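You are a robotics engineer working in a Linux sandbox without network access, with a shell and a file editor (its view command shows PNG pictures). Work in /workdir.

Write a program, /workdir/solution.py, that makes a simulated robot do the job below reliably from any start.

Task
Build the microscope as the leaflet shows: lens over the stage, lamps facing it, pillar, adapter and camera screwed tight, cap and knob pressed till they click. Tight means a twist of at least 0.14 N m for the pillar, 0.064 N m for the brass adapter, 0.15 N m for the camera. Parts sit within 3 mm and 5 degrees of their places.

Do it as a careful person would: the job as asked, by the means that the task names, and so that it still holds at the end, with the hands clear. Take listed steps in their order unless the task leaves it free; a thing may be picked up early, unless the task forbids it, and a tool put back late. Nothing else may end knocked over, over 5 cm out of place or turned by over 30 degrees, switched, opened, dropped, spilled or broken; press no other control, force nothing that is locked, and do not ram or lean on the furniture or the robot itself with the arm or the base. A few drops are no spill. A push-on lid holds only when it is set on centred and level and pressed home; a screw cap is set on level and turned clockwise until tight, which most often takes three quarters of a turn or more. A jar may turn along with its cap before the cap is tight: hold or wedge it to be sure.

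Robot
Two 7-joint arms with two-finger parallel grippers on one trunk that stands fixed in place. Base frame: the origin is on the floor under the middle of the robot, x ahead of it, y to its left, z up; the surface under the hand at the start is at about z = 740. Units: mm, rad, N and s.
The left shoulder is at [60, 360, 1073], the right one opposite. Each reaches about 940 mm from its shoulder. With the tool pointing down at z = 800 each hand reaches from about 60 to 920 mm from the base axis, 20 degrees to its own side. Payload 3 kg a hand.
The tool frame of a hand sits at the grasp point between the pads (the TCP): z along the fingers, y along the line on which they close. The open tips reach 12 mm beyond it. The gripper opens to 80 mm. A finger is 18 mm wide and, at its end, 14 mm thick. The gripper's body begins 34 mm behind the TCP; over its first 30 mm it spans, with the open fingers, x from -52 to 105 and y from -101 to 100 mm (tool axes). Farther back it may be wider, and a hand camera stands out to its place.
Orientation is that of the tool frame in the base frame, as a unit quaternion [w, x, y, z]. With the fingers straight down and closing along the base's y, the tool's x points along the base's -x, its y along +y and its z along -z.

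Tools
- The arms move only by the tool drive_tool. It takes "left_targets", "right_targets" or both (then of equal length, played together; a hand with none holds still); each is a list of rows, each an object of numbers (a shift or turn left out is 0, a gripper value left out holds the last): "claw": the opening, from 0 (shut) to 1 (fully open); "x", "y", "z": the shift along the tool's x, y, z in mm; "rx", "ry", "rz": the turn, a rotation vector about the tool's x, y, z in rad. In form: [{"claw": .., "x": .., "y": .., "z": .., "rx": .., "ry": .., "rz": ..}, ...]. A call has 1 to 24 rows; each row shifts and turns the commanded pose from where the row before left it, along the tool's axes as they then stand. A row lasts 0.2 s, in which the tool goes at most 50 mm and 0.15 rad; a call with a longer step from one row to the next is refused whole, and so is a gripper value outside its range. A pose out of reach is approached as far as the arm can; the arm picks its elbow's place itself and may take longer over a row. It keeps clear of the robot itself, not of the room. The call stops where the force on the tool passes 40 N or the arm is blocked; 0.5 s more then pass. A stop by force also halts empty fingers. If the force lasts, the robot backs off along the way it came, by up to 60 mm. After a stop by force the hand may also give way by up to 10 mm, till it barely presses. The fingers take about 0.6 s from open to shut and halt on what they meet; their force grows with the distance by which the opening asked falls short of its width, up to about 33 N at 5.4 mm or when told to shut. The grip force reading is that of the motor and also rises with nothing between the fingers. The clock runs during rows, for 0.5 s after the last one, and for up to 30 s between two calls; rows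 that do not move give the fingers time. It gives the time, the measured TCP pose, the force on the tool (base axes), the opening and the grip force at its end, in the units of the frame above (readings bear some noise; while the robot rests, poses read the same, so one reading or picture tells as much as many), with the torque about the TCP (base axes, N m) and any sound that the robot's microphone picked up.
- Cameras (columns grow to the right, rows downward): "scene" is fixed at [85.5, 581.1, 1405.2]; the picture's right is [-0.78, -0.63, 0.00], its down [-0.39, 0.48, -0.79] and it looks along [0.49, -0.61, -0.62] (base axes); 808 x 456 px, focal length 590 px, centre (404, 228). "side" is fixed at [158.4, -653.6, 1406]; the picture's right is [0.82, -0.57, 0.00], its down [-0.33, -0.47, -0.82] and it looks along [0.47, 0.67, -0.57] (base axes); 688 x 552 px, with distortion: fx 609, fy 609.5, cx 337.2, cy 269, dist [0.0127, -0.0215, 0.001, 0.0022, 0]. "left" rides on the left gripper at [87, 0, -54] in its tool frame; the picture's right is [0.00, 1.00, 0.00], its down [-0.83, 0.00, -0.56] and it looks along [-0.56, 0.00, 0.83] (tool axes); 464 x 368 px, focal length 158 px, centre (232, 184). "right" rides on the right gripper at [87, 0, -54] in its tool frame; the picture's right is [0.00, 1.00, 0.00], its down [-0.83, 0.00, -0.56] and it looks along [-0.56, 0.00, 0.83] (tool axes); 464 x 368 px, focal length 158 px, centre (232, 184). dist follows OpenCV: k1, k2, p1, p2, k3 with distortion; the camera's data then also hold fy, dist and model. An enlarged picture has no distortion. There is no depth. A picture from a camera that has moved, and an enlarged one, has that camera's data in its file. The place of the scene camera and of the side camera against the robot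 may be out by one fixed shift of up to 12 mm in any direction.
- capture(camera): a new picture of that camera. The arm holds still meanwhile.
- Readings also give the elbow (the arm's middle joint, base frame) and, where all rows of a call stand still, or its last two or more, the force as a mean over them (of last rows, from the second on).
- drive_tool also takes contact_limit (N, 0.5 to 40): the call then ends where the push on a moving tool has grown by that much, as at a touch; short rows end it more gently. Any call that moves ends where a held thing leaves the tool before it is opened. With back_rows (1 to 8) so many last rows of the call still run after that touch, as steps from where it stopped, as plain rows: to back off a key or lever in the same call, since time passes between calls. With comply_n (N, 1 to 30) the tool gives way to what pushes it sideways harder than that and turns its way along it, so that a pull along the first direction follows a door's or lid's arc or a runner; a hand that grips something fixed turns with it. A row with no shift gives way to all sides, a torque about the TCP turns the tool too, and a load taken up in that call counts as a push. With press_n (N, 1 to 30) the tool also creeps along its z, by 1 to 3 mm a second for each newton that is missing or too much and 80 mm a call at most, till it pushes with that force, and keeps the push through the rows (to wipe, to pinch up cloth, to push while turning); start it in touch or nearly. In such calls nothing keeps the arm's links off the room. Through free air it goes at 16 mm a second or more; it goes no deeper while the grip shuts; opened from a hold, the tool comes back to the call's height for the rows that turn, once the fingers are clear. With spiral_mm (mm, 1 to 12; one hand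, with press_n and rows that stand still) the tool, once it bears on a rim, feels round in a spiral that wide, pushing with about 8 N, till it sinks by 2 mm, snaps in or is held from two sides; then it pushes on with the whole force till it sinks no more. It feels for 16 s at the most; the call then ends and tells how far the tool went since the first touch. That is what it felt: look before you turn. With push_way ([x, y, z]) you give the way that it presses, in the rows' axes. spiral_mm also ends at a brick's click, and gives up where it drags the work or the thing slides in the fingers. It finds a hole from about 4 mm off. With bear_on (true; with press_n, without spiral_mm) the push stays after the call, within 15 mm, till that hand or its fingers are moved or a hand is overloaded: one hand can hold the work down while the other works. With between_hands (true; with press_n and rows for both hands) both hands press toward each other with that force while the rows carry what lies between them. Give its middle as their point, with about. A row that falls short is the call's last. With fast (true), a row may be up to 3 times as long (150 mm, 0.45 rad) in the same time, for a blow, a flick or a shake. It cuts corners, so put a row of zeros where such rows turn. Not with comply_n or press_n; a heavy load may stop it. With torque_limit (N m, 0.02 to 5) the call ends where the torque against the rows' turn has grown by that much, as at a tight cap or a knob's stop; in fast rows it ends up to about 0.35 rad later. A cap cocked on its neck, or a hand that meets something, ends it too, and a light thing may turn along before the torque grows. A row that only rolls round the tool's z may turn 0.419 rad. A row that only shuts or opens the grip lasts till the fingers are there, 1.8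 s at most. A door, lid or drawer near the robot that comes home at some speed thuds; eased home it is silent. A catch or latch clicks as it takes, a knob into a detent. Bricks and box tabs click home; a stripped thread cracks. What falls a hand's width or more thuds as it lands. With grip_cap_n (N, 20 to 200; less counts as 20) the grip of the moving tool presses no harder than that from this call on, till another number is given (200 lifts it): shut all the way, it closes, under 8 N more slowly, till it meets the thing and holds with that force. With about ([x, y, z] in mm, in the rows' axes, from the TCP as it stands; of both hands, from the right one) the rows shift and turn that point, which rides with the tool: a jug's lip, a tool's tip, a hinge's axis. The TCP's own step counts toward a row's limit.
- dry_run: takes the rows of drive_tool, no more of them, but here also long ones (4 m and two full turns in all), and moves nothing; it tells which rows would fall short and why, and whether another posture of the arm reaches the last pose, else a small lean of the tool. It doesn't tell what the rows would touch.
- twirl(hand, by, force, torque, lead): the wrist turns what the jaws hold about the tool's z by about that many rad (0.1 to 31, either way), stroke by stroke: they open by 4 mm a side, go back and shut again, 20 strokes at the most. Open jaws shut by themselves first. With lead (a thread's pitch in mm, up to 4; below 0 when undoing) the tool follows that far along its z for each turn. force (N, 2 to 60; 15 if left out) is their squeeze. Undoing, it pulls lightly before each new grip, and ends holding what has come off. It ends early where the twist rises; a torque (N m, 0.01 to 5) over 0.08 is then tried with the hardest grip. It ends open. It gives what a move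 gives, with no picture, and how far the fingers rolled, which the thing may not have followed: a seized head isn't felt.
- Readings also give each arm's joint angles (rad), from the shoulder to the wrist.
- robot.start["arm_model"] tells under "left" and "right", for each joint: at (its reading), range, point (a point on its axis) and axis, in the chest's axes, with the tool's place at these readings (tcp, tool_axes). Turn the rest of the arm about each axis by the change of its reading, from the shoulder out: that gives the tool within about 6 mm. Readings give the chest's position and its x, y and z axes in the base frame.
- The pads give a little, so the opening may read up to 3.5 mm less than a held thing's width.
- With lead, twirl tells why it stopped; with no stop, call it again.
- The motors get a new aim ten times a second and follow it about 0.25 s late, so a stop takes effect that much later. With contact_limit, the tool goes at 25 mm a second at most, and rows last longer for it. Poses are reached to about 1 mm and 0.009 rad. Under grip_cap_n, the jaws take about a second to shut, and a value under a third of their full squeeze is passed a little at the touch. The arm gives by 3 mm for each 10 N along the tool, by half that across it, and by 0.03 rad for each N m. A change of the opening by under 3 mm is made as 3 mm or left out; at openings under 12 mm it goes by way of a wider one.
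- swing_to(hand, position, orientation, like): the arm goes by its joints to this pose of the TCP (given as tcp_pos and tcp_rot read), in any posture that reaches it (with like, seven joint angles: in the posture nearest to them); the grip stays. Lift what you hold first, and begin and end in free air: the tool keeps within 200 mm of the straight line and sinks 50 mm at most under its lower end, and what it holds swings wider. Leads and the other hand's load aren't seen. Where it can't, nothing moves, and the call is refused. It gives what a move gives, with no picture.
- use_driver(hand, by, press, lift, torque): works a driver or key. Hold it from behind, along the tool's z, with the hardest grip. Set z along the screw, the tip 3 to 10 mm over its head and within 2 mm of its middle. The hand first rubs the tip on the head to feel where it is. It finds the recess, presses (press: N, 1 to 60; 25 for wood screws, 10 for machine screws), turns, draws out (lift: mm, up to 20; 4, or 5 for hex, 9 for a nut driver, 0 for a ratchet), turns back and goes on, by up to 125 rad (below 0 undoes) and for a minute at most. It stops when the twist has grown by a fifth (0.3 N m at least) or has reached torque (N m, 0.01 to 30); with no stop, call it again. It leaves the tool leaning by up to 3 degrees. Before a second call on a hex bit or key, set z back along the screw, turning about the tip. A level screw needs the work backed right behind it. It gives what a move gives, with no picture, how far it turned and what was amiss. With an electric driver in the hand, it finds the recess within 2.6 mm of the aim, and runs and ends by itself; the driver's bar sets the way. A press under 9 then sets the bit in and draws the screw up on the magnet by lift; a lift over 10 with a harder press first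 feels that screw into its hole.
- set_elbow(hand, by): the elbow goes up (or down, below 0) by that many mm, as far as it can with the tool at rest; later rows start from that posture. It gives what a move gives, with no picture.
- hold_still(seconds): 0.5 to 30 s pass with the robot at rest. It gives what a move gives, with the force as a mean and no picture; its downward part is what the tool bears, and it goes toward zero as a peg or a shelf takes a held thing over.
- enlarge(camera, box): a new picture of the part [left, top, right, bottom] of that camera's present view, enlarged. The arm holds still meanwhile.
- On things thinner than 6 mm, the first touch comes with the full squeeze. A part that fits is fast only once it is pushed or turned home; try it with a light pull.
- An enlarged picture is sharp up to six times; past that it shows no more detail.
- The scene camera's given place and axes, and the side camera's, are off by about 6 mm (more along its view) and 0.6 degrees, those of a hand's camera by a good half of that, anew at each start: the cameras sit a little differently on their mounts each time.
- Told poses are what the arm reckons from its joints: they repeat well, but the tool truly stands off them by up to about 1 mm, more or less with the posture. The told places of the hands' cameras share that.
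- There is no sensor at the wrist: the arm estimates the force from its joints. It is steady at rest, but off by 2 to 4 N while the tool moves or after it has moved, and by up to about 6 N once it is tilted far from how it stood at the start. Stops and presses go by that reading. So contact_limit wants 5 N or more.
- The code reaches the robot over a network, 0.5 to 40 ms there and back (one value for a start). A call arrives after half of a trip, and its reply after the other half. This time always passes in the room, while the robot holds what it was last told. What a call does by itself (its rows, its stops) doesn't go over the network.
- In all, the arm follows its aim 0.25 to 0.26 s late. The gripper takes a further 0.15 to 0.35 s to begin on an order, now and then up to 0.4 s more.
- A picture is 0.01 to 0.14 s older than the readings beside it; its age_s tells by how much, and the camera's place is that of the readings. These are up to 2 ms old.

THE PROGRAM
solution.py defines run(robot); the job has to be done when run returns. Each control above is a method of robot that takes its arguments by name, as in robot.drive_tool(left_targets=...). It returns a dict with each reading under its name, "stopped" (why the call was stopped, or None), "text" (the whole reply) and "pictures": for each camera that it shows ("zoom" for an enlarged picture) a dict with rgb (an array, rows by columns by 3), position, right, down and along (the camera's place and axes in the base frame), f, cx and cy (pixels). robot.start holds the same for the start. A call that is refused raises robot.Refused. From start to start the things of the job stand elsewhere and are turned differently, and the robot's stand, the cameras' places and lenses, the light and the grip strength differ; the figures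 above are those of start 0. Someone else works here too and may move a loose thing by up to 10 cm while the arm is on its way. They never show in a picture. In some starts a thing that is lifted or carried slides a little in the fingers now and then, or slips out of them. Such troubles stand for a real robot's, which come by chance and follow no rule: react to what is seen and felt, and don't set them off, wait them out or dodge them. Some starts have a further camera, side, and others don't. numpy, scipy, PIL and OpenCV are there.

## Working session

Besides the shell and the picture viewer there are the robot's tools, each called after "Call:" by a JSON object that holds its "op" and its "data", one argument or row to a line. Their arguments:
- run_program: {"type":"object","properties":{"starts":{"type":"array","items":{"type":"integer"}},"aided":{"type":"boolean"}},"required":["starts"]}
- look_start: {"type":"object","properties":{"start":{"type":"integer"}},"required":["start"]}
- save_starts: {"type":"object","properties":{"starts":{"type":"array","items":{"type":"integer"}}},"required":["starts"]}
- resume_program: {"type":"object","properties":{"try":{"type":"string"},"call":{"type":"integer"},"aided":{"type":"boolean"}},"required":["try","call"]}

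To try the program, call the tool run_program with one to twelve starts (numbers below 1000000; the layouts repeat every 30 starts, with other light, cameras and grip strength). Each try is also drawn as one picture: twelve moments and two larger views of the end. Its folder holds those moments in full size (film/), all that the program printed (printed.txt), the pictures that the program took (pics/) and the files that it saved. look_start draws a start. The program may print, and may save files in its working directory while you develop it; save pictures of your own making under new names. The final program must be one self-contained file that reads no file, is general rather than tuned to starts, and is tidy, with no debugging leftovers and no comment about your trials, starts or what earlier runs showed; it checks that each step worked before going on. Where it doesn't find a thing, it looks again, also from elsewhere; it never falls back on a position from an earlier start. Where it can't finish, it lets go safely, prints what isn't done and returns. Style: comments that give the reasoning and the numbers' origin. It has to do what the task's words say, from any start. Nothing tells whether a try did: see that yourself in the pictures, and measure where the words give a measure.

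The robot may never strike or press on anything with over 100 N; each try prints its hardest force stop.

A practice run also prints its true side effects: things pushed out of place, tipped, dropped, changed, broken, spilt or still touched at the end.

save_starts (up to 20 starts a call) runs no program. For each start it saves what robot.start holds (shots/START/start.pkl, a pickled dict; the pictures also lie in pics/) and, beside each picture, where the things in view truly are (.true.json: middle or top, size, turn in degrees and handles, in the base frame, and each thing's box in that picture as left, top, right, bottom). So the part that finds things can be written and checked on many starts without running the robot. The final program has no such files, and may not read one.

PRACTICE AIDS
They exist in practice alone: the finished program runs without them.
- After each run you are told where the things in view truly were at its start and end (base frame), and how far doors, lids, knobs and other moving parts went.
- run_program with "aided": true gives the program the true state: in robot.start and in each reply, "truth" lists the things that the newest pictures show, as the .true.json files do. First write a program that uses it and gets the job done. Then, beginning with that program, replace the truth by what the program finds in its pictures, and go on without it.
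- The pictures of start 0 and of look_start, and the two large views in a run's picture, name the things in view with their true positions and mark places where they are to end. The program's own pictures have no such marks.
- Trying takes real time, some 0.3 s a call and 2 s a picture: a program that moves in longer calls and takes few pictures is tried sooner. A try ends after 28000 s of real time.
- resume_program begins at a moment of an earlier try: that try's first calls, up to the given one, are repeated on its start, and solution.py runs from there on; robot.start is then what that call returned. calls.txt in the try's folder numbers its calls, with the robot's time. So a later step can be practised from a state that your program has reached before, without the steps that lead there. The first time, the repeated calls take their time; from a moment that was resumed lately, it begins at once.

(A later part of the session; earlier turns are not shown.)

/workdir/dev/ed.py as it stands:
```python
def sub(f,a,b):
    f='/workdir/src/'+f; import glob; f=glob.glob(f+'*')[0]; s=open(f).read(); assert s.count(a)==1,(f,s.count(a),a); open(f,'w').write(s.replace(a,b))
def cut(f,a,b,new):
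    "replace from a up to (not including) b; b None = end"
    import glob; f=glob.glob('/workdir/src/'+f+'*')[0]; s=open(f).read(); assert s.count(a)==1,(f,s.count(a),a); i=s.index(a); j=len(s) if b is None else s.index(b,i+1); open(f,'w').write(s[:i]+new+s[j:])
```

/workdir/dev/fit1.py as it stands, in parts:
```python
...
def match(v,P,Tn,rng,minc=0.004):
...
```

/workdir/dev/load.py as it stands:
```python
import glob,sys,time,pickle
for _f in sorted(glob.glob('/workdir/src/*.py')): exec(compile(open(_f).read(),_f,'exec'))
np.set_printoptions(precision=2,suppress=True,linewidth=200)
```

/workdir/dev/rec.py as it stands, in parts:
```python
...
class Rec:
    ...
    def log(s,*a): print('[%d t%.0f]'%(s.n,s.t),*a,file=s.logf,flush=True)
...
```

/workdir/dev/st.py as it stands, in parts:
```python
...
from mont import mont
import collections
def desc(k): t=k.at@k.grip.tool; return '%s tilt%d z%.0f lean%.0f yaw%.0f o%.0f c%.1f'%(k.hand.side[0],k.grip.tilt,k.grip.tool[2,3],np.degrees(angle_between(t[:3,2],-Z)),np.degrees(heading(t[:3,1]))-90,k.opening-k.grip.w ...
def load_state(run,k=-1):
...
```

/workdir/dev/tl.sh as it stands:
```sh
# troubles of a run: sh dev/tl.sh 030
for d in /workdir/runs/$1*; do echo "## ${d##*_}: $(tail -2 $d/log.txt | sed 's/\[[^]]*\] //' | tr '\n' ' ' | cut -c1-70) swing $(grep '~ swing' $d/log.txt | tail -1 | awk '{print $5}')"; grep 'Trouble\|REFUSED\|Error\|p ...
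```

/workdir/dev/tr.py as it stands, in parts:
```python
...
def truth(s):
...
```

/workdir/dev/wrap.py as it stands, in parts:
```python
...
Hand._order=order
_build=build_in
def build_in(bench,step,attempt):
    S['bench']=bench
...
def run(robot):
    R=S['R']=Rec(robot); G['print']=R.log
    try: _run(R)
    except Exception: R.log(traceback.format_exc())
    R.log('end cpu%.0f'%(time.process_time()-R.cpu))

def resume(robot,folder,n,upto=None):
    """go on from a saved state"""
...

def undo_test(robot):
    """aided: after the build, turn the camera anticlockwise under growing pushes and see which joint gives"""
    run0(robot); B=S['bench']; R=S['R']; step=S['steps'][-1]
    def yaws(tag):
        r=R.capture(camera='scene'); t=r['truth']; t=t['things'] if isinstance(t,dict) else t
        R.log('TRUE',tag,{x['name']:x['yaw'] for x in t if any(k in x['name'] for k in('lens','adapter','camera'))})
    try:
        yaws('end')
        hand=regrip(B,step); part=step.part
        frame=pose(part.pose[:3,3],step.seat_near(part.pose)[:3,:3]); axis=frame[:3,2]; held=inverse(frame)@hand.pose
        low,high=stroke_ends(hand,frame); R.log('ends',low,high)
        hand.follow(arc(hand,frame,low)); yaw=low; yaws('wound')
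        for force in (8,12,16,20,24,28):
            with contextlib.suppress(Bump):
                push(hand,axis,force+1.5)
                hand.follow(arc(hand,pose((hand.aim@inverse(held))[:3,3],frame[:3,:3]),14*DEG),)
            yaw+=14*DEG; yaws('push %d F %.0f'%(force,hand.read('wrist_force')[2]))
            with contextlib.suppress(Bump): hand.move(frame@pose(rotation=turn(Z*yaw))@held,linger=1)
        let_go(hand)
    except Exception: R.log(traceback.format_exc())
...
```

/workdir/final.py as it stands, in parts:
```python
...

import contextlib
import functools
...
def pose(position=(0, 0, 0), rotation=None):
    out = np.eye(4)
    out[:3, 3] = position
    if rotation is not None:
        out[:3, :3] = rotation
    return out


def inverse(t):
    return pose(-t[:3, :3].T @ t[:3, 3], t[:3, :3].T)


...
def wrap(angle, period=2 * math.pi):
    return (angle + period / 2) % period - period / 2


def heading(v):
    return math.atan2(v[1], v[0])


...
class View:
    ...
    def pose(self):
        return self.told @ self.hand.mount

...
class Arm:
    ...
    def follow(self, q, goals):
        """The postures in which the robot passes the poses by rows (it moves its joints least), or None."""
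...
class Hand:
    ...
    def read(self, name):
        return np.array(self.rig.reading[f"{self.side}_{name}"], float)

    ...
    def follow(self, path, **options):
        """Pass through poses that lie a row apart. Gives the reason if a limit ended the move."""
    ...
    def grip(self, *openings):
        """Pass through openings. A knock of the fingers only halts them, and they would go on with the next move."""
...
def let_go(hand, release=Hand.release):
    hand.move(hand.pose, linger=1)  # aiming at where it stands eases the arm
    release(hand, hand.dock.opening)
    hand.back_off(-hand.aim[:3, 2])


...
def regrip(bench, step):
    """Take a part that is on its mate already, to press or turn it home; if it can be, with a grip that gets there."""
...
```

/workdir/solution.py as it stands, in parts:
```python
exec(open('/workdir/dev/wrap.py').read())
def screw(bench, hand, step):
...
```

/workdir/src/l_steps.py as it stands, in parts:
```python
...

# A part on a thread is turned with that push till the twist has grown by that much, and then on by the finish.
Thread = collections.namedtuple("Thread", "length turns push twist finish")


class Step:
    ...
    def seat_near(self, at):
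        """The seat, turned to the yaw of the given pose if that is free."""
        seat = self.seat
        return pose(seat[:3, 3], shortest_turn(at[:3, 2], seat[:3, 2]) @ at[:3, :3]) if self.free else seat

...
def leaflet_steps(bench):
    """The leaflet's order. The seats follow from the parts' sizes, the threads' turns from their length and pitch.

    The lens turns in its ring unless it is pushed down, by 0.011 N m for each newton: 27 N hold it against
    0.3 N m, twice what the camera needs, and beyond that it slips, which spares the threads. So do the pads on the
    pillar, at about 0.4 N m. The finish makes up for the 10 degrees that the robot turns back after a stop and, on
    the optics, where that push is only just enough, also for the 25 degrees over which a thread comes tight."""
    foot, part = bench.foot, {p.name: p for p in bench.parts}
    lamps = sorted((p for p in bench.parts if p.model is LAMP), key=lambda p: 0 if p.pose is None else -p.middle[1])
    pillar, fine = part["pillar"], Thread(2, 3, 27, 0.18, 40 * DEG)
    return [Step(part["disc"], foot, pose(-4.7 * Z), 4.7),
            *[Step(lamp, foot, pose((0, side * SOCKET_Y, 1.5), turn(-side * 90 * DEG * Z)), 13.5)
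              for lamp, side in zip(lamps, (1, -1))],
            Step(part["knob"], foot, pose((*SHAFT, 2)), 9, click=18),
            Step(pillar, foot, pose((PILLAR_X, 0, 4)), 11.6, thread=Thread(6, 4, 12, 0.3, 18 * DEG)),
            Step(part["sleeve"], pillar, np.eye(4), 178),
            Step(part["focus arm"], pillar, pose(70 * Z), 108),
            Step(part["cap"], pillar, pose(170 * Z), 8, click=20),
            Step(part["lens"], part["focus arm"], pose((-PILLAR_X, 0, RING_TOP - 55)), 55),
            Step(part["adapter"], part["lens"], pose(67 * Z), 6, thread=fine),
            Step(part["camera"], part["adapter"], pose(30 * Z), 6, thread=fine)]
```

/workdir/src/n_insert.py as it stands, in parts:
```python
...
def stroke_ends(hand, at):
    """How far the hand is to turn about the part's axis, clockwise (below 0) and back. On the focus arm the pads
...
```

```bash
cd /workdir; python3 - <<'E'
exec(open('/workdir/dev/ed.py').read())
sub('a_','import contextlib','import collections\nimport contextlib')
sub('l_','''[90]''' if 0 else '''


# A part on a thread''','''
# A part on a thread''')
sub('l_','''    pillar, at about 0.4 N m. The finish makes up for the 10 degrees that the robot turns back after a stop and, on
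    the optics, where that push is only just enough, also for the 25 degrees over which a thread comes tight."""''',
'''    pillar, at about 0.4 N m. The finish makes up for the 10 degrees by which the arm overruns a stop (0.25 s at
    0.7 rad/s) and then turns back; on the optics also for the 25 degrees over which their threads come tight."""''')
s=open('/workdir/dev/wrap.py').read()
s=s[:s.index('def undo_test')]
s=s.replace('''_build=build_in
''','''def true_rel(tag,hand=None):
    R=S['R']
    if not R.start.get('truth'): return
    y={}
    for cam in ['scene']+([hand.side] if hand else ['left','right']):
        t=R.capture(camera=cam)['truth']; t=t['things'] if isinstance(t,dict) else t
        y.update({x['name']:x.get('yaw') for x in t})
    w=lambda a,b:'%.0f'%((y.get(a,np.nan)-y.get(b,np.nan)+180)%360-180)
    R.log('TRUE',tag,'pil',w('pillar','microscope foot'),'ada',w('brass adapter','zoom lens'),'cam',w('camera','brass adapter'),'foot',y.get('microscope foot'))
_screw=screw
def screw(B,h,step):
    true_rel('before '+step.part.name,h); _screw(B,h,step); true_rel('after  '+step.part.name,h)
_build=build_in
''')
s=s.replace('''    except Exception: R.log(traceback.format_exc())
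    R.log('end cpu''','''    except Exception: R.log(traceback.format_exc())
    true_rel('end')
    R.log('end cpu''')
open('/workdir/dev/wrap.py','w').write(s)
E
awk 'length>120' src/*.py; sed -n 1,14p src/l_*; echo "exec(open('/workdir/dev/wrap.py').read())" > solution.py; python3 -c "exec(open('/workdir/solution.py').read()); print('ok')"
```

```text
# ----------------------------------------------------------------------------
# The leaflet's steps
# ----------------------------------------------------------------------------

RIDERS = (FOCUS_ARM, *OPTICS)  # the focus arm swings freely about the pillar, and the optics with it
# Heights over the seat at which these may be left to slide home, where the hand can't go any lower.
SLIDES = {SLEEVE: (0, 10, 20, 30), LAMP: (0, 3, 6), FOCUS_ARM: (0, 49, 52, 55)}
# A part on a thread is turned with that push till the twist has grown by that much, and then on by the finish.
Thread = collections.namedtuple("Thread", "length turns push twist finish")


class Step:
    """A part and its seat in the frame of its mate. Entry is the height over the seat at which the two first meet;
    click is the force that presses the part home."""
ok
```

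Call:
{"op": "run_program", "data": {
  "starts": [175,256,260,266,270,91,253,257],
  "aided": true
}}

```text
start 175: the program ran to its end; ended at 2011 s after 1499 calls; force stops 2, the hardest at 40 N; side effects: none; picture: runs/052_start175/film.png
truly, at the start (base frame, mm): stage disc middle [543.0, 125.0, 761.0], turned -90.0 degrees; lamp middle [635.0, 133.0, 757.0], turned -57.0 degrees; lamp middle [814.0, -281.0, 757.0], turned 6.0 degrees; height sleeve middle [755.0, 271.0, 783.0], turned -67.0 degrees; focus arm middle [583.0, 292.0, 765.0], turned 176.0 degrees; zoom lens middle [694.0, -158.0, 784.0], turned 47.0 degrees; dimmer knob middle [687.0, 304.0, 753.0], turned -156.0 degrees; pillar middle [743.0, 115.0, 837.0], turned -90.0 degrees; pillar cap middle [714.0, -332.0, 752.0], turned 164.0 degrees; brass adapter middle [772.0, -215.0, 766.0], turned 83.0 degrees; camera middle [472.0, -202.0, 767.0], turned 56.0 degrees; microscope foot middle [658.0, -15.0, 764.0], turned -90.0 degrees; microscope work board middle [643.0, -15.0, 751.0], turned -90.0 degrees
truly, at the end (base frame, mm): stage disc middle [633.0, -15.0, 765.0], turned -135.0 degrees; lamp middle [633.0, 38.0, 796.0], turned -90.0 degrees; lamp middle [633.0, -67.0, 796.0], turned 90.0 degrees; height sleeve middle [724.0, -15.0, 803.0], turned -64.0 degrees; focus arm middle [675.0, -15.0, 854.0], turned -90.0 degrees; zoom lens middle [633.0, -15.0, 833.0], turned 66.0 degrees; dimmer knob middle [585.0, 39.0, 775.0], turned 91.0 degrees; pillar middle [723.0, -15.0, 857.0], turned -10.0 degrees; pillar cap middle [723.0, -15.0, 945.0], turned 93.0 degrees; brass adapter middle [632.0, -15.0, 882.0], turned 149.0 degrees; camera middle [631.0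, -15.0, 917.0], turned -92.0 degrees

start 256: the program ran to its end; ended at 1899 s after 1400 calls; force stops 3, the hardest at 40 N; side effects: none; picture: runs/052_start256/film.png
truly, at the start (base frame, mm): stage disc middle [493.0, 175.0, 761.0], turned -90.0 degrees; lamp middle [461.0, 38.0, 757.0], turned 74.0 degrees; lamp middle [436.0, -191.0, 770.0], turned 54.0 degrees; height sleeve middle [777.0, 265.0, 775.0], turned -40.0 degrees; focus arm middle [580.0, 250.0, 765.0], turned -90.0 degrees; zoom lens middle [688.0, -116.0, 784.0], turned 85.0 degrees; dimmer knob middle [469.0, 362.0, 751.0], turned -1.0 degrees; pillar middle [693.0, 165.0, 837.0], turned -90.0 degrees; pillar cap middle [670.0, -198.0, 755.0], turned 158.0 degrees; brass adapter middle [781.0, -227.0, 757.0], turned -97.0 degrees; camera middle [550.0, -91.0, 771.0], turned -47.0 degrees; microscope foot middle [608.0, 35.0, 764.0], turned -90.0 degrees; microscope work board middle [593.0, 35.0, 751.0], turned -90.0 degrees; white charging lead middle [717.0, -360.0, 742.0]; small flat plug middle [816.0, -334.0, 744.0], turned -90.0 degrees; wide plug middle [817.0, -386.0, 744.0], turned -90.0 degrees
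truly, at the end (base frame, mm): stage disc middle [582.0, 34.0, 765.0], turned -22.0 degrees; lamp middle [583.0, 87.0, 796.0], turned -90.0 degrees; lamp middle [582.0, -18.0, 796.0], turned 90.0 degrees; height sleeve middle [673.0, 34.0, 803.0], turned -65.0 degrees; focus arm middle [624.0, 35.0, 854.0], turned -90.0 degrees; zoom lens middle [583.0, 35.0, 833.0], turned 167.0 degrees; dimmer knob middle [535.0, 89.0, 775.0], turned 58.0 degrees; pillar middle [673.0, 34.0, 857.0], turned -9.0 degrees; pillar cap middle [673.0, 34.0, 945.0], turned 123.0 degrees; brass adapter middle [581.0, 35.0, 882.0], turned -64.0 degrees; camera middle [580.0, 35.0, 917.0], turned 177.0 degrees

start 260: the program ran to its end; ended at 1911 s after 1422 calls; force stops 4, the hardest at 40 N; side effects: none; picture: runs/052_start260/film.png
truly, at the start (base frame, mm): stage disc middle [493.0, 225.0, 761.0], turned -90.0 degrees; lamp middle [753.0, 105.0, 755.0], turned 47.0 degrees; lamp middle [460.0, -201.0, 757.0], turned 49.0 degrees; height sleeve middle [648.0, 379.0, 783.0], turned 90.0 degrees; focus arm middle [464.0, 347.0, 765.0], turned 119.0 degrees; zoom lens middle [693.0, -45.0, 784.0], turned -90.0 degrees; dimmer knob middle [585.0, 384.0, 756.0], turned -137.0 degrees; pillar middle [693.0, 215.0, 837.0], turned -90.0 degrees; pillar cap middle [456.0, -136.0, 755.0], turned 120.0 degrees; brass adapter middle [726.0, -206.0, 766.0], turned -174.0 degrees; camera middle [471.0, 63.0, 771.0], turned 165.0 degrees; microscope foot middle [608.0, 85.0, 764.0], turned -90.0 degrees; microscope work board middle [593.0, 85.0, 751.0], turned -90.0 degrees
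truly, at the end (base frame, mm): stage disc middle [582.0, 85.0, 765.0], turned -43.0 degrees; lamp middle [583.0, 137.0, 796.0], turned -90.0 degrees; lamp middle [583.0, 33.0, 796.0], turned 90.0 degrees; height sleeve middle [673.0, 85.0, 803.0], turned 87.0 degrees; focus arm middle [625.0, 86.0, 854.0], turned -91.0 degrees; zoom lens middle [583.0, 86.0, 833.0], turned 71.0 degrees; dimmer knob middle [535.0, 139.0, 775.0], turned 178.0 degrees; pillar middle [673.0, 85.0, 857.0], turned -8.0 degrees; pillar cap middle [673.0, 85.0, 945.0], turned 119.0 degrees; brass adapter middle [582.0, 87.0, 882.0], turned 10.0 degrees; camera middle [581.0, 87.0, 917.0], turned 106.0 degrees

start 266: the program ran to its end; ended at 2008 s after 1454 calls; force stops 0; side effects: none; picture: runs/052_start266/film.png
truly, at the start (base frame, mm): stage disc middle [493.0, 175.0, 761.0], turned -90.0 degrees; lamp middle [526.0, -75.0, 757.0], turned 38.0 degrees; lamp middle [442.0, -242.0, 757.0], turned -85.0 degrees; height sleeve middle [799.0, 276.0, 758.0], turned -84.0 degrees; focus arm middle [641.0, 338.0, 765.0], turned -149.0 degrees; zoom lens middle [707.0, -83.0, 784.0], turned -81.0 degrees; dimmer knob middle [475.0, 365.0, 751.0], turned -170.0 degrees; pillar middle [693.0, 165.0, 837.0], turned -90.0 degrees; pillar cap middle [668.0, -182.0, 755.0], turned -113.0 degrees; brass adapter middle [761.0, -224.0, 762.0], turned 79.0 degrees; camera middle [432.0, 43.0, 768.0], turned 57.0 degrees; microscope foot middle [608.0, 35.0, 764.0], turned -90.0 degrees; microscope work board middle [593.0, 35.0, 751.0], turned -90.0 degrees; white charging lead middle [717.0, -360.0, 742.0]; small flat plug middle [816.0, -334.0, 744.0], turned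 -90.0 degrees; black charging lead middle [718.0, -484.0, 742.0]
truly, at the end (base frame, mm): stage disc middle [583.0, 35.0, 765.0], turned -141.0 degrees; lamp middle [583.0, 87.0, 796.0], turned -90.0 degrees; lamp middle [583.0, -18.0, 796.0], turned 89.0 degrees; height sleeve middle [673.0, 34.0, 803.0], turned -31.0 degrees; focus arm middle [624.0, 34.0, 854.0], turned -90.0 degrees; zoom lens middle [584.0, 34.0, 833.0], turned 52.0 degrees; dimmer knob middle [535.0, 89.0, 775.0], turned -154.0 degrees; pillar middle [673.0, 34.0, 857.0], turned -8.0 degrees; pillar cap middle [673.0, 34.0, 945.0], turned -101.0 degrees; brass adapter middle [582.0, 35.0, 882.0], turned -161.0 degrees; camera middle [581.0, 35.0, 917.0], turned -4.0 degrees

start 270: the program ran to its end; ended at 1906 s after 1408 calls; force stops 0; side effects: none; picture: runs/052_start270/film.png
truly, at the start (base frame, mm): stage disc middle [493.0, 125.0, 761.0], turned -90.0 degrees; lamp middle [750.0, -30.0, 756.0], turned 151.0 degrees; lamp middle [717.0, -376.0, 770.0], turned -69.0 degrees; height sleeve middle [651.0, 178.0, 783.0], turned 28.0 degrees; focus arm middle [569.0, 309.0, 763.0], turned -122.0 degrees; zoom lens middle [727.0, -149.0, 784.0], turned -32.0 degrees; dimmer knob middle [580.0, 208.0, 756.0], turned 83.0 degrees; pillar middle [693.0, 115.0, 837.0], turned -90.0 degrees; pillar cap middle [749.0, -231.0, 753.0], turned -122.0 degrees; brass adapter middle [689.0, -262.0, 766.0], turned 28.0 degrees; camera middle [469.0, -83.0, 771.0], turned 75.0 degrees; microscope foot middle [608.0, -15.0, 764.0], turned -90.0 degrees; white charging lead middle [717.0, -410.0, 742.0]; microscope work board middle [593.0, -15.0, 751.0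], turned -90.0 degrees; small flat plug middle [816.0, -384.0, 744.0], turned -90.0 degrees; microscope leaflet middle [918.0, -105.0, 873.0], turned -88.0 degrees
truly, at the end (base frame, mm): stage disc middle [582.0, -14.0, 765.0], turned -49.0 degrees; lamp middle [582.0, 38.0, 796.0], turned -89.0 degrees; lamp middle [582.0, -66.0, 796.0], turned 90.0 degrees; height sleeve middle [672.0, -14.0, 803.0], turned 40.0 degrees; focus arm middle [623.0, -14.0, 854.0], turned -90.0 degrees; zoom lens middle [582.0, -14.0, 833.0], turned -33.0 degrees; dimmer knob middle [534.0, 40.0, 775.0], turned -136.0 degrees; pillar middle [672.0, -14.0, 857.0], turned -20.0 degrees; pillar cap middle [672.0, -14.0, 945.0], turned -128.0 degrees; brass adapter middle [581.0, -14.0, 882.0], turned 70.0 degrees; camera middle [579.0, -14.0, 917.0], turned -27.0 degrees

start 91: the program ran to its end; ended at 1915 s after 1408 calls; force stops 1, the hardest at 40 N; side effects: none; picture: runs/052_start91/film.png
truly, at the start (base frame, mm): stage disc middle [443.0, 225.0, 761.0], turned -90.0 degrees; lamp middle [377.0, -46.0, 754.0], turned -127.0 degrees; lamp middle [683.0, -186.0, 757.0], turned 105.0 degrees; height sleeve middle [657.0, 329.0, 783.0], turned -23.0 degrees; focus arm middle [529.0, 300.0, 765.0], turned -90.0 degrees; zoom lens middle [750.0, 24.0, 773.0], turned 24.0 degrees; dimmer knob middle [514.0, 375.0, 756.0], turned -165.0 degrees; pillar middle [643.0, 215.0, 837.0], turned -90.0 degrees; pillar cap middle [402.0, -216.0, 755.0], turned -155.0 degrees; brass adapter middle [708.0, -243.0, 758.0], turned 173.0 degrees; camera middle [570.0, -43.0, 771.0], turned 34.0 degrees; microscope foot middle [558.0, 85.0, 764.0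], turned -90.0 degrees; microscope work board middle [543.0, 85.0, 751.0], turned -90.0 degrees; white charging lead middle [667.0, -310.0, 742.0]; small flat plug middle [766.0, -284.0, 744.0], turned -90.0 degrees; wide plug middle [767.0, -336.0, 744.0], turned -90.0 degrees
truly, at the end (base frame, mm): stage disc middle [533.0, 85.0, 765.0], turned -48.0 degrees; lamp middle [533.0, 138.0, 796.0], turned -90.0 degrees; lamp middle [533.0, 33.0, 796.0], turned 90.0 degrees; height sleeve middle [623.0, 85.0, 803.0], turned 11.0 degrees; focus arm middle [574.0, 86.0, 854.0], turned -91.0 degrees; zoom lens middle [533.0, 87.0, 833.0], turned 124.0 degrees; dimmer knob middle [485.0, 140.0, 775.0], turned 1.0 degrees; pillar middle [623.0, 85.0, 857.0], turned -16.0 degrees; pillar cap middle [623.0, 85.0, 945.0], turned -148.0 degrees; brass adapter middle [531.0, 86.0, 882.0], turned -114.0 degrees; camera middle [530.0, 86.0, 917.0], turned 144.0 degrees

start 253: the program ran to its end; ended at 1988 s after 1429 calls; force stops 0; side effects: none; picture: runs/052_start253/film.png
truly, at the start (base frame, mm): stage disc middle [493.0, 175.0, 761.0], turned -90.0 degrees; lamp middle [757.0, -77.0, 753.0], turned -70.0 degrees; lamp middle [688.0, -244.0, 757.0], turned 65.0 degrees; height sleeve middle [775.0, 268.0, 775.0], turned -82.0 degrees; focus arm middle [627.0, 275.0, 765.0], turned 110.0 degrees; zoom lens middle [640.0, -89.0, 784.0], turned 123.0 degrees; dimmer knob middle [446.0, 255.0, 756.0], turned 154.0 degrees; pillar middle [693.0, 165.0, 837.0], turned -90.0 degrees; pillar cap middle [779.0, -268.0, 747.0], turned 19.0 degrees; brass adapter middle [698.0, -198.0, 766.0], turned -102.0 degrees; camera middle [547.0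, -119.0, 771.0], turned -27.0 degrees; microscope foot middle [608.0, 35.0, 764.0], turned -90.0 degrees; microscope work board middle [593.0, 35.0, 751.0], turned -90.0 degrees; white charging lead middle [717.0, -360.0, 742.0]; small flat plug middle [816.0, -334.0, 744.0], turned -90.0 degrees; black charging lead middle [718.0, -484.0, 742.0]
truly, at the end (base frame, mm): stage disc middle [582.0, 35.0, 765.0], turned -46.0 degrees; lamp middle [581.0, 87.0, 796.0], turned -90.0 degrees; lamp middle [581.0, -17.0, 796.0], turned 90.0 degrees; height sleeve middle [672.0, 35.0, 803.0], turned -121.0 degrees; focus arm middle [623.0, 35.0, 854.0], turned -90.0 degrees; zoom lens middle [582.0, 34.0, 833.0], turned -164.0 degrees; dimmer knob middle [534.0, 89.0, 775.0], turned -43.0 degrees; pillar middle [672.0, 35.0, 857.0], turned -8.0 degrees; pillar cap middle [671.0, 35.0, 945.0], turned 18.0 degrees; brass adapter middle [581.0, 35.0, 882.0], turned -30.0 degrees; camera middle [579.0, 35.0, 917.0], turned 166.0 degrees

start 257: the program ran to its end; ended at 1866 s after 1415 calls; force stops 1, the hardest at 40 N; side effects: none; picture: runs/052_start257/film.png
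truly, at the start (base frame, mm): stage disc middle [493.0, 175.0, 761.0], turned -90.0 degrees; lamp middle [419.0, -85.0, 751.0], turned -77.0 degrees; lamp middle [751.0, -166.0, 770.0], turned 96.0 degrees; height sleeve middle [653.0, 227.0, 783.0], turned -63.0 degrees; focus arm middle [627.0, 306.0, 765.0], turned -85.0 degrees; zoom lens middle [460.0, 40.0, 784.0], turned 157.0 degrees; dimmer knob middle [527.0, 299.0, 756.0], turned 148.0 degrees; pillar middle [693.0, 165.0, 837.0], turned -90.0 degrees; pillar cap middle [719.0, -295.0, 747.0], turned 70.0 degrees; brass adapter middle [673.0, -182.0, 766.0], turned -96.0 degrees; camera middle [613.0, -99.0, 771.0], turned 51.0 degrees; microscope foot middle [608.0, 35.0, 764.0], turned -90.0 degrees; microscope work board middle [593.0, 35.0, 751.0], turned -90.0 degrees; white charging lead middle [717.0, -360.0, 742.0]; small flat plug middle [816.0, -334.0, 744.0], turned -90.0 degrees; wide plug middle [817.0, -386.0, 744.0], turned -90.0 degrees
truly, at the end (base frame, mm): stage disc middle [584.0, 36.0, 765.0], turned -152.0 degrees; lamp middle [584.0, 88.0, 796.0], turned -90.0 degrees; lamp middle [584.0, -16.0, 796.0], turned 90.0 degrees; height sleeve middle [675.0, 36.0, 803.0], turned -135.0 degrees; focus arm middle [626.0, 36.0, 854.0], turned -91.0 degrees; zoom lens middle [585.0, 37.0, 833.0], turned -147.0 degrees; dimmer knob middle [537.0, 90.0, 775.0], turned -55.0 degrees; pillar middle [674.0, 36.0, 857.0], turned -1.0 degrees; pillar cap middle [674.0, 36.0, 945.0], turned -7.0 degrees; brass adapter middle [584.0, 37.0, 881.0], turned -6.0 degrees; camera middle [582.0, 37.0, 916.0], turned -2.0 degrees
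```

```bash
cd /workdir; for d in runs/052_*; do echo "## $d"; grep 'TRUE' $d/log.txt | sed 's/\[[0-9]* t[0-9]*\] TRUE//' | awk '{ if ($2=="pillar") print $1,"pil",$4,"foot",$10; else if ($2=="adapter") print $1,"ada",$6,"(pil",$4")"; else if ($2=="camera") print $1,"cam",$8,"(ada",$6,"pil",$4")"; else print }' | tr '\n' '|'; echo; done; sh dev/tl.sh 052 100 6
```

```text
## runs/052_start175
before pil 77 foot -90.0|after pil 77 foot -90.0|before ada 84 (pil 77)|after ada 84 (pil 77)|before cam 120 (ada 85 pil 77)|after cam 119 (ada 83 pil 80)| end pil nan ada 83 cam 119 foot None|
## runs/052_start253
before pil 80 foot -90.0|after pil 80 foot -90.0|before ada 133 (pil 80)|after ada 134 (pil 81)|before cam -167 (ada 134 pil 81)|after cam -164 (ada 134 pil 82)| end pil nan ada 134 cam -164 foot None|
## runs/052_start256
before pil 80 foot -90.0|after pil 80 foot -90.0|before ada 131 (pil 80)|after ada 129 (pil 81)|before cam -120 (ada 130 pil 81)|after cam -120 (ada 130 pil 81)| end pil nan ada 129 cam -119 foot None|
## runs/052_start257
before pil 80 foot -90.0|after pil 80 foot -90.0|before ada 138 (pil 80)|after ada 147 (pil 90)|before cam 5 (ada 146 pil 90)|after cam 5 (ada 140 pil 90)| end pil nan ada 141 cam 4 foot None|
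## runs/052_start260
before pil 80 foot -90.0|after pil 80 foot -90.0|before ada -61 (pil 80)|after ada -61 (pil 81)|before cam 98 (ada -62 pil 81)|after cam 96 (ada -61 pil 82)| end pil nan ada -61 cam 96 foot None|
## runs/052_start266
before pil 77 foot -90.0|after pil 77 foot -90.0|before ada 137 (pil 77)|after ada 147 (pil 78)|before cam 153 (ada 147 pil 78)|after cam 157 (ada 147 pil 82)| end pil nan ada 147 cam 157 foot None|
## runs/052_start270
before pil 70 foot -90.0|after pil 70 foot -90.0|before ada 106 (pil 70)|after ada 104 (pil 70)|before cam -7 (ada 103 pil 70)|after cam -97 (ada 103 pil 70)| end pil nan ada 103 cam -97 foot None|
## runs/052_start91
before pil 73 foot -90.0|after pil 73 foot -90.0|before ada 119 (pil 73)|after ada 122 (pil 74)|before cam -105 (ada 122 pil 74)|after cam -102 (ada 121 pil 74)| end pil nan ada 122 cam -102 foot None|
## start175: TRUE end pil nan ada 83 cam 119 foot None end cpu165  swing 0.5
[603] ! l [667.8 105.4 921. ] F [2. 0. 0.] w15.3 stopped (left hand): the held thing left the tool; 
[603] the focus arm slipped out of the left hand.
[643] there is no way to put the focus arm in its place.
[688] there is no way to put the focus arm in its place.
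[1121] ! r [632.2 -15.3 883.3] F [-2. -0. 3.] w33.6 LIMIT
[1390] ! r [631.2 -14.2 929.5] F [-1. -1. 0.] w43.9 LIMIT
## start253: TRUE end pil nan ada 134 cam -164 foot None end cpu152  swing -0.3
[1324] the lens is not over the stage.
## start256: TRUE end pil nan ada 129 cam -119 foot None end cpu150  swing -0.4
[113] the disc slipped out of the left hand.
[809] ! l [579.4 34.3 890.6] F [0. 1. 0.] w38.4 LIMIT
[878] ! l [578.5 35.4 889.7] F [ 0. -0. 1.] w34.0 LIMIT
[1289] ! r [580.9 36.6 931.6] F [-1. 1. 2.] w43.9 LIMIT
## start257: TRUE end pil nan ada 141 cam 4 foot None end cpu143  swing -0.9
[967] ! r [580.3 37.7 887.8] F [-4. -1. 2.] w33.1 LIMIT
[1311] the lens is not over the stage.
## start260: TRUE end pil nan ada -61 cam 96 foot None end cpu144  swing -1.3
[809] ! r [578.5 87.2 891.8] F [ 0. -2. 1.] w32.7 LIMIT
[809] the right hand ran into something.
[859] ! l [579.6 88.1 890.9] F [-0. 0. 1.] w42.9 LIMIT
[1314] ! l [581.4 86.8 932.9] F [ 1. -0. 0.] w43.8 LIMIT
[1335] ! l [581.9 86.1 932.2] F [-1. -1. 6.] w43.8 LIMIT
## start266: TRUE end pil nan ada 147 cam 157 foot None end cpu176  swing -0.2
## start270: TRUE end pil nan ada 103 cam -97 foot None end cpu171  swing -0.2
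[629] the focus arm is not where it was.
## start91: TRUE end pil nan ada 122 cam -102 foot None end cpu138  swing -1.2
[1295] ! r [530.4 85.8 932.2] F [0. 0. 0.] w43.7 LIMIT
```

```bash
cd /workdir; cat > dev/pil.py <<'E'
"""changes of the pillar's and adapter's true angle over the calls"""
import sys,ast,re
for run in sys.argv[1:]:
    d='/workdir/runs/'+run; rows=[(int(l.split(' ',1)[0]),ast.literal_eval(l.split(' ',1)[1])) for l in open(d+'/truth.txt')]
    L=open(d+'/log.txt').read().splitlines()
    n0=[int(re.match(r'\[(\d+)',l).group(1)) for l in L if 'TRUE after  pillar' in l][-1]
    marks=[(int(re.match(r'\[(\d+)',l).group(1)),1,l.split('=====')[1].split()[0][:4].upper()) for l in L if '=====' in l]
    out=[];last=None;pn=0
    for n,k,t in sorted([(n,0,t) for n,t in rows if n>=n0-1 and 'pillar' in t]+[m for m in marks if m[0]>=n0],key=lambda e:e[:2]):
        if k: out.append(t); continue
        if t['pillar']!=last: out.append('[%d-%d]%d'%(pn,n,t['pillar']))
        last=t['pillar'];pn=n
    print(run[-8:],' '.join(out))
E
python3 dev/pil.py $(cd runs; ls -d 052_*)
```

```text
start175 [0-524]-13 SLEE FOCU FOCU FOCU FOCU CAP LENS ADAP CAME [1200-1212]-11 [1385-1403]-10 LAMP LAMP CAME
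start253 [0-520]-10 SLEE FOCU CAP LENS ADAP [963-989]-9 CAME [1264-1296]-8 CAME LAMP LAMP CAME
start256 [0-540]-10 SLEE FOCU CAP LENS ADAP [997-1023]-9 CAME [1083-1095]-10 [1128-1145]-9 [1196-1213]-10 [1282-1307]-9 LAMP LAMP CAME
start257 [0-494]-10 SLEE FOCU CAP LENS ADAP [936-984]0 CAME [1240-1256]-1 [1256-1282]0 [1283-1297]-1 CAME LAMP LAMP CAME
start260 [0-572]-10 SLEE FOCU CAP LENS ADAP ADAP [1045-1071]-9 CAME [1262-1279]-10 [1309-1344]-8 LAMP LAMP CAME
start266 [0-610]-13 SLEE FOCU CAP LENS ADAP [933-948]-12 [978-993]-13 [1070-1095]-12 CAME [1156-1168]-8 [1339-1354]-9 [1354-1379]-8 LAMP LAMP CAME
start270 [0-558]-20 SLEE FOCU FOCU CAP LENS ADAP [960-975]-19 [975-992]-20 CAME LAMP LAMP CAME
_start91 [0-551]-17 SLEE FOCU CAP LENS ADAP [1014-1029]-16 CAME LAMP LAMP CAME
```

```bash
cd /workdir; python3 dev/cl.py 052_start257 934 986 | cut -c1-170; python3 dev/cl.py 052_start266 1150 1170 | cut -c1-170
```

```text
934 drive r 1 y0.7 z-6.82 | [579.6  36.3 889.1] yaw45 ax [1.9 0.1] F [-1. -1. -0.] T0.00 w43.8  
935 hold_ l 0  | [ 400.   499.8 1150. ] yaw90 ax [-0.1  0. ] F [-1. -1. -2.] T0.13 w64.1  
937 drive r 12 rz-1.57 | [579.6  35.9 889.8] yaw135 ax [1.7 0.2] F [-0. -2. -0.] T0.09 w43.8  
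938 drive r 1  | [579.5  35.8 889.8] yaw135 ax [1.6 0.1] F [-0. -2. -1.] T0.08 w43.8  
939 drive r 5 claw1.77 | [579.6  35.8 889.9] yaw135 ax [1.6 0. ] F [-0. -2. -0.] T0.08 w32.8  
940 drive r 3  | [579.6  35.8 889.9] yaw135 ax [1.6 0. ] F [-0. -2. -0.] T0.09 w32.8  
941 drive r 4 z4.8 | [579.5  36.4 889.6] yaw135 ax [1.8 0.1] F [-3. -3.  9.] T-0.01 w32.8  
942 drive r 4 x0.97 y-0.22 z4.8 | [579.7  36.8 889.4] yaw135 ax [2.1 0.4] F [-4. -2. 15.] T0.01 w32.8  
943 drive r 4 x1.28 z4.48 | [579.6  37.1 887.8] yaw135 ax [2.2 0.6] F [-2. -1. 21.] T0.13 w33.1  
944 drive r 4 x0.63 y-0.54 z2.23 | [579.6  37.1 887.8] yaw135 ax [2.3 0.5] F [-3. -1. 25.] T0.09 w33.1  
945 drive r 5 z0.07 rz0.7 torqu=0.18 | [580.   37.2 887.4] yaw95 ax [2.6 0.7] F [-3.  2. 22.] T0.19 w33.1  
946 drive r 2 x-1.71 y2.45 z-16.38 | [579.7  36.2 890. ] yaw95 ax [ 1.7 -0. ] F [ 0. -1. -1.] T0.01 w33.1  
947 drive r 3  | [579.6  36.2 889.8] yaw95 ax [ 1.7 -0. ] F [ 0. -1. -1.] T0.02 w33.1  
948 drive r 4 z4.8 | [579.8  36.6 888.1] yaw95 ax [1.8 0.3] F [-1. -1.  2.] T-0.04 w33.1  
949 drive r 4 x0.4 y-0.32 z4.8 | [579.8  36.8 887.8] yaw95 ax [1.9 0.4] F [-2. -2. 11.] T-0.09 w33.1  
950 drive r 4 x0.67 y-0.63 z4.8 | [579.8  36.9 887.7] yaw95 ax [2.  0.5] F [-5. -2. 18.] T-0.13 w33.1  
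951 drive r 4 x1.14 y-0.72 z3.36 | [579.8  36.9 887.7] yaw95 ax [2.2 0.6] F [-4. -1. 24.] T-0.11 w33.1  
952 drive r 4 x0.95 y-0.56 z0.76 | [579.8  36.8 887.6] yaw95 ax [2.3 0.7] F [-2. -0. 25.] T-0.07 w33.1  
953 drive r 5 z0.07 rz0.7 torqu=0.18 | [579.9  37.  888. ] yaw93 ax [2.6 0.8] F [-2. -2.  1.] T0.16 w33.1 row  the torque grew by the amount a
954 drive r 2 x0.2 y-1.48 z0.72 | [580.   36.2 888.2] yaw93 ax [2.1 0.5] F [-0. -0.  2.] T0.17 w33.1  
955 drive r 3  | [579.9  36.3 888.3] yaw93 ax [2.1 0.5] F [-1. -1.  2.] T0.17 w33.1  
956 drive r 4 z4.8 | [579.9  36.8 888. ] yaw93 ax [2.1 0.4] F [-5. -2. 10.] T0.11 w33.1  
957 drive r 4 x1.1 y-0.79 z4.8 | [579.9  36.8 887.9] yaw93 ax [2.2 0.5] F [-6. -2. 19.] T0.08 w33.1  
958 drive r 4 x1.11 y-0.79 z4.09 | [579.9  36.6 887.8] yaw93 ax [2.3 0.6] F [-5. -1. 25.] T0.11 w33.1  
959 drive r 4 x0.82 y-0.39 z1.44 | [579.9  36.4 887.6] yaw93 ax [2.4 0.6] F [-2. -1. 27.] T0.16 w33.1  
960 drive r 5 z0.07 rz0.7 torqu=0.18 | [580.2  36.6 888. ] yaw93 ax [2.3 0.7] F [-4. -3.  0.] T0.03 w33.1 row  the torque grew by the amount a
961 drive r 2 x0.47 y-1.06 z0.71 | [580.2  36.4 888.2] yaw93 ax [2.1 0.4] F [-3. -0.  1.] T0.15 w33.1  
962 drive r 3  | [580.2  36.2 888.2] yaw93 ax [2.1 0.4] F [-3. -0.  1.] T0.12 w33.1  
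963 drive r 4 z4.8 | [580.   36.5 887.9] yaw93 ax [2.2 0.5] F [-6. -2. 10.] T0.03 w33.1  
964 drive r 4 x0.66 y-0.52 z4.8 | [580.   36.5 887.7] yaw93 ax [2.4 0.7] F [-7. -2. 18.] T0.01 w33.1  
965 drive r 4 x0.63 y-0.54 z3.85 | [580.   36.8 887.7] yaw93 ax [2.4 0.6] F [-8. -3. 24.] T-0.04 w33.1  
966 drive r 4 x1.01 y-0.97 z1.62 | [580.2  36.3 887.5] yaw93 ax [2.5 0.8] F [-4. -0. 26.] T0.08 w33.1  
967 drive r 6 z0.08 rz0.75 | [580.3  37.7 887.8] yaw75 ax [2.4 0.8] F [-4. -1.  2.] T-0.05 w33.1 row  the force on the tool passed it
968 drive r 2 x-0.06 y-2.24 z0.49 | [580.2  36.1 888.1] yaw75 ax [2.  0.4] F [-2.  1.  1.] T-0.05 w33.1  
969 drive r 3  | [580.2  35.9 888.1] yaw75 ax [2.  0.3] F [-2.  1.  1.] T-0.05 w33.1  
970 drive r 4 z4.8 | [580.3  36.6 887.8] yaw75 ax [2.3 0.5] F [-6. -1. 10.] T-0.08 w33.1  
971 drive r 4 x0.62 y-1.31 z4.8 | [580.2  36.6 887.6] yaw75 ax [2.4 0.7] F [-6. -1. 18.] T-0.01 w33.1  
972 drive r 4 x0.51 y-1.29 z3.42 | [580.2  36.4 887.6] yaw75 ax [2.5 0.8] F [-4.  0. 23.] T0.02 w33.1  
973 drive r 4 x0.23 y-0.69 z1.6 | [579.8  35.8 887.6] yaw76 ax [2.5 0.9] F [-2.  2. 26.] T0.12 w33.1  
974 drive r 4 z0.06 rz0.53 | [580.1  36.6 887.3] yaw46 ax [3.  0.6] F [-3.  2. 27.] T0.26 w33.1  
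975 drive r 2 x0.48 y3.53 z-14.67 | [580.   35.7 888. ] yaw46 ax [2.3 0.3] F [-1.  0.  3.] T0.16 w33.1  
976 drive r 3  | [580.   35.7 888. ] yaw46 ax [2.3 0.3] F [-1.  0.  3.] T0.15 w33.1  
977 drive r 4 z4.8 | [580.2  36.5 887.8] yaw46 ax [2.4 0.2] F [-6. -2. 12.] T0.09 w33.1  
978 drive r 4 x0.05 y-1.74 z1.25 | [580.1  35.8 887.8] yaw46 ax [2.6 0.4] F [-1.  1. 12.] T0.26 w33.1  
979 drive r 3 claw1.24 | [580.1  35.5 887. ] yaw46 ax [ 2.2 -0. ] F [-1. -1. -0.] T0.17 w36.0  
980 hold_ l 0  | [ 400.   499.8 1150. ] yaw90 ax [-0.1  0. ] F [ 2. -1. -2.] T0.13 w64.1  
981 drive r 1 claw0.55 | [580.   35.4 887. ] yaw45 ax [ 1.8 -0.1] F [-1. -2. -1.] T0.17 w44.1  
982 drive r 1 x-0.05 y1.74 z-6.05 | [580.1  35.8 885.7] yaw45 ax [ 1.8 -0.1] F [-1. -2. -1.] T0.17 w44.1  
983 hold_ l 0  | [ 400.   499.8 1150. ] yaw90 ax [-0.1  0. ] F [ 2. -1. -2.] T0.14 w64.1  
985 drive r 1 x-1.42 y0.62 | [581.1  34.6 885.7] yaw45 ax [ 1.8 -0.1] F [-1. -2. -1.] T0.18 w44.1  
986 drive r 12 rz-1.56 | [581.4  34.6 885.1] yaw135 ax [ 2.  -0.3] F [-1. -2. -1.] T0.24 w44.1  
1150 hold_ l 0  | [577.7  35.  950.6] yaw135 ax [ 1.7 -0.5] F [-0.  0.  0.] T0.09 w43.7  
1153 drive l 1 x-0.82 y-0.08 z-1.31 | [578.2  36.1 951.6] yaw135 ax [ 1.9 -0.1] F [ 0.  1. -0.] T0.05 w43.7  
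1154 drive l 6 x0.13 y0.05 z20.5 conta=8.0 | [578.4  36.  933.3] yaw135 ax [ 1.6 -0.1] F [-2.  1.  5.] T0.22 w43.7  Traceback (most recent call last):
  File "/workdir/dev/cl.py", line 12, in <module>
    m=R_.from_quat(np.roll(r[s+'_tcp_rot'],-1)).as_matrix()
                           ~^^^^^^^^^^^^^^
KeyError: 'left_tcp_rot'
```

```bash
cd /workdir; cat > solution.py <<'E'
exec(open('/workdir/dev/wrap.py').read())
screw0=screw
def screw(bench, hand, step):
    R=S['R']; screw0(bench,hand,step)
    part=step.part
    def rel():
        t=R.capture(camera='scene')['truth']; t=t['things'] if isinstance(t,dict) else t
        return {x['name']:x.get('yaw') for x in t}.get('pillar')
    frame = pose(part.pose[:3, 3], step.seat_near(part.pose)[:3, :3])
    low,high=stroke_ends(hand,frame); R.log('ends',low,high)
    yaw=heading((inverse(frame)@hand.pose@inverse(hand.dock.grip.tool))[:3,0])
    R.log('P0',rel())
    for cycle in range(4):
        for way in (1,-1):
            for i in range(14):
                hand.follow(arc(hand,frame,way*3*DEG))
                R.log('PT',way,rel() if i%3==0 or i==13 else None,'%.1f'%np.degrees(heading(hand.pose[:3,1])),'%.3f'%hand.read('wrist_torque')[2])
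def run(robot): resume(robot,'048_start256',350,5)
E
```

```text
(no output)
```

Call:
{"op": "resume_program", "data": {
  "try": "048_start256",
  "call": 350,
  "aided": true
}}

```text
start 256: the program ran to its end; ended at 869 s after 377 calls; force stops 0; side effects: none; picture: runs/053_start256/film.png
truly, at the start (base frame, mm): stage disc middle [493.0, 175.0, 761.0], turned -90.0 degrees; lamp middle [461.0, 38.0, 757.0], turned 74.0 degrees; lamp middle [436.0, -191.0, 770.0], turned 54.0 degrees; height sleeve middle [777.0, 265.0, 775.0], turned -40.0 degrees; focus arm middle [580.0, 250.0, 765.0], turned -90.0 degrees; zoom lens middle [688.0, -116.0, 784.0], turned 85.0 degrees; dimmer knob middle [469.0, 362.0, 751.0], turned -1.0 degrees; pillar middle [693.0, 165.0, 837.0], turned -90.0 degrees; pillar cap middle [670.0, -198.0, 755.0], turned 158.0 degrees; brass adapter middle [781.0, -227.0, 757.0], turned -97.0 degrees; camera middle [550.0, -91.0, 771.0], turned -47.0 degrees; microscope foot middle [608.0, 35.0, 764.0], turned -90.0 degrees; microscope work board middle [593.0, 35.0, 751.0], turned -90.0 degrees; white charging lead middle [717.0, -360.0, 742.0]; small flat plug middle [816.0, -334.0, 744.0], turned -90.0 degrees; wide plug middle [817.0, -386.0, 744.0], turned -90.0 degrees
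truly, at the end (base frame, mm): stage disc middle [581.0, 35.0, 765.0], turned -140.0 degrees; lamp middle [581.0, 87.0, 796.0], turned -90.0 degrees; lamp middle [581.0, -17.0, 796.0], turned 90.0 degrees; height sleeve middle [777.0, 265.0, 775.0], turned -40.0 degrees; focus arm middle [580.0, 250.0, 765.0], turned -90.0 degrees; zoom lens middle [688.0, -116.0, 784.0], turned 85.0 degrees; dimmer knob middle [532.0, 89.0, 775.0], turned -165.0 degrees; pillar middle [671.0, 35.0, 857.0], turned -9.0 degrees; pillar cap middle [670.0, -198.0, 755.0], turned 158.0 degrees; brass adapter middle [781.0, -227.0, 757.0], turned -97.0 degrees; camera middle [550.0, -91.0, 771.0], turned -47.0 degrees
```

```bash
cd /workdir; grep 'TRUE\|Trouble\|Error\|P0\|ends' runs/053_start256/log.txt | cut -c1-160; python3 - <<'E'
import numpy as np
r=[l.split()[3:] for l in open('/workdir/runs/053_start256/log.txt') if ' PT ' in l]
T=np.array([float(x[3]) for x in r]).reshape(4,2,14); H=np.array([float(x[2]) for x in r]).reshape(4,2,14)
np.set_printoptions(precision=2,suppress=True,linewidth=200)
for w in (0,1):
    print('hand',H[:,w].mean(0).round()); print('true',[x[1] for x in r[14*w:14*w+14]]); print(T[:,w]); print('mean',T[:,w].mean(0))
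E
```

```text
[31 t500] TRUE before pillar pil 80 ada 178 cam 50 foot -90.0
[201 t765] TRUE after  pillar pil 80 ada 178 cam 51 foot -90.0
[201 t765] ends -1.5707963267948966 0.8726646259971648
[202 t765] P0 -10.0
hand [117. 120. 123. 126. 129. 132. 135. 138. 141. 144. 147. 150. 153. 156.]
true ['-8.0', 'None', 'None', '1.0', 'None', 'None', '11.0', 'None', 'None', '20.0', 'None', 'None', '29.0', '32.0']
[[-0.26 -0.3  -0.32 -0.29 -0.16 -0.08 -0.05 -0.04 -0.02  0.04  0.09  0.08  0.05  0.08]
 [-0.05 -0.01  0.04 -0.06 -0.06 -0.06 -0.03 -0.03 -0.04  0.02  0.01  0.04  0.13  0.07]
 [-0.26 -0.26 -0.32 -0.23 -0.2  -0.13 -0.14 -0.14 -0.13 -0.12 -0.15 -0.12 -0.09 -0.02]
 [-0.15 -0.16 -0.14 -0.09 -0.1  -0.09 -0.04 -0.01  0.03  0.06  0.04 -0.01 -0.05 -0.05]]
mean [-0.18 -0.18 -0.19 -0.17 -0.13 -0.09 -0.07 -0.06 -0.04  0.   -0.   -0.    0.01  0.02]
hand [153. 151. 147. 144. 142. 139. 136. 133. 130. 127. 124. 121. 118. 115.]
true ['29.0', 'None', 'None', '20.0', 'None', 'None', '11.0', 'None', 'None', '2.0', 'None', 'None', '-7.0', '-9.0']
[[ 0.03  0.06  0.04  0.04 -0.01  0.07  0.09  0.14  0.22  0.28  0.3   0.37  0.4   0.44]
 [ 0.03  0.08  0.1   0.09  0.09  0.11  0.06  0.1   0.13  0.1   0.14  0.2   0.21  0.12]
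 [ 0.05  0.07  0.01  0.03  0.07  0.11  0.13  0.19  0.22  0.22  0.22  0.3   0.29  0.32]
 [-0.01 -0.02 -0.01 -0.02 -0.03  0.04  0.07  0.13  0.07  0.13  0.16  0.17  0.27  0.28]]
mean [0.03 0.05 0.04 0.04 0.03 0.08 0.09 0.14 0.16 0.18 0.21 0.26 0.29 0.29]
```

```bash
cd /workdir; python3 - <<'E'
import ast
for run in ('052_start257','052_start266','052_start175'):
    last=None; out=[]
    for l in open('runs/%s/truth.txt'%run):
        n,t=l.split(' ',1); t=ast.literal_eval(t)
        if int(n)>650 and 'pillar' in t and 'pillar cap' in t:
            v=(t['pillar'],t['pillar cap'])
            if v!=last: out.append('%s:%d/%d'%(n,*v))
            last=v
    print(run,' '.join(out))
E
grep -n '=====' runs/052_start257/log.txt | tail -6; ls runs/052_start257/film | head -20
```

```text
052_start257 653:-10/-17 984:0/-7 1256:-1/-8 1282:0/-7 1297:-1/-7
052_start266 651:-13/-113 747:-13/-105 948:-12/-105 993:-13/-105 1095:-12/-104 1168:-8/-101 1354:-9/-102 1379:-8/-101
052_start175 657:-13/165 789:-13/90 792:-13/91 1212:-11/93 1403:-10/93
139:[711 t946] ===== adapter cpu105
195:[1024 t1352] ===== camera cpu117
248:[1311 t1730] ===== camera cpu127
263:[1370 t1812] ===== lamp cpu138
266:[1379 t1822] ===== lamp cpu138
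269:[1391 t1837] ===== camera cpu139
00_0s.png
01_47s.png
02_136s.png
03_223s.png
04_346s.png
05_509s.png
06_749s.png
07_925s.png
08_1096s.png
09_1321s.png
10_1628s.png
11_1866s.png
```

```bash
cd /workdir; cat > solution.py <<'E'
exec(open('/workdir/dev/wrap.py').read())
def build_in(bench,step,attempt):
    R=S['R']
    if S.get('did'): return
    S['did']=1
    def rel(tag):
        t=R.capture(camera='scene')['truth']; t=t['things'] if isinstance(t,dict) else t
        y={x['name']:(x.get('yaw'),x.get('middle')) for x in t}
        R.log('PT',tag,[y.get(k) for k in('pillar','pillar cap','focus arm','microscope foot')],hand.read('wrist_torque')[2])
    cap=S['steps'][7]; hand=regrip(bench,cap); part=cap.part
    frame=pose(part.pose[:3,3],cap.seat_near(part.pose)[:3,:3])
    R.log(stroke_ends(hand,frame)); rel('start')
    for i in range(4):
        hand.follow(arc(hand,frame,-8*DEG)); rel(i)
    let_go(hand); rel('end')
_ls=leaflet_steps
def run(robot): resume(robot,'052_start257',1391)
E
grep -n "S\['steps'\]" dev/wrap.py | head -3
```

```text
75:    return dict(things=[(t.name,t.pose,t.margin,t.astray,t in B.fixed) for t in B.fixed[:4]+B.parts],hands=[(h.mount,h.cast,h.lens,{k:v for k,v in h.wide.items()}) for h in B.rig.hands],arm=B.rig.reading['arm_model'],order=[B.parts.index(s.part) for s in S['steps']],fast=[(s.fast,s.turned) for s in S['steps']])
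83:    S['steps']=_steps(B); return list(S['steps'])
```

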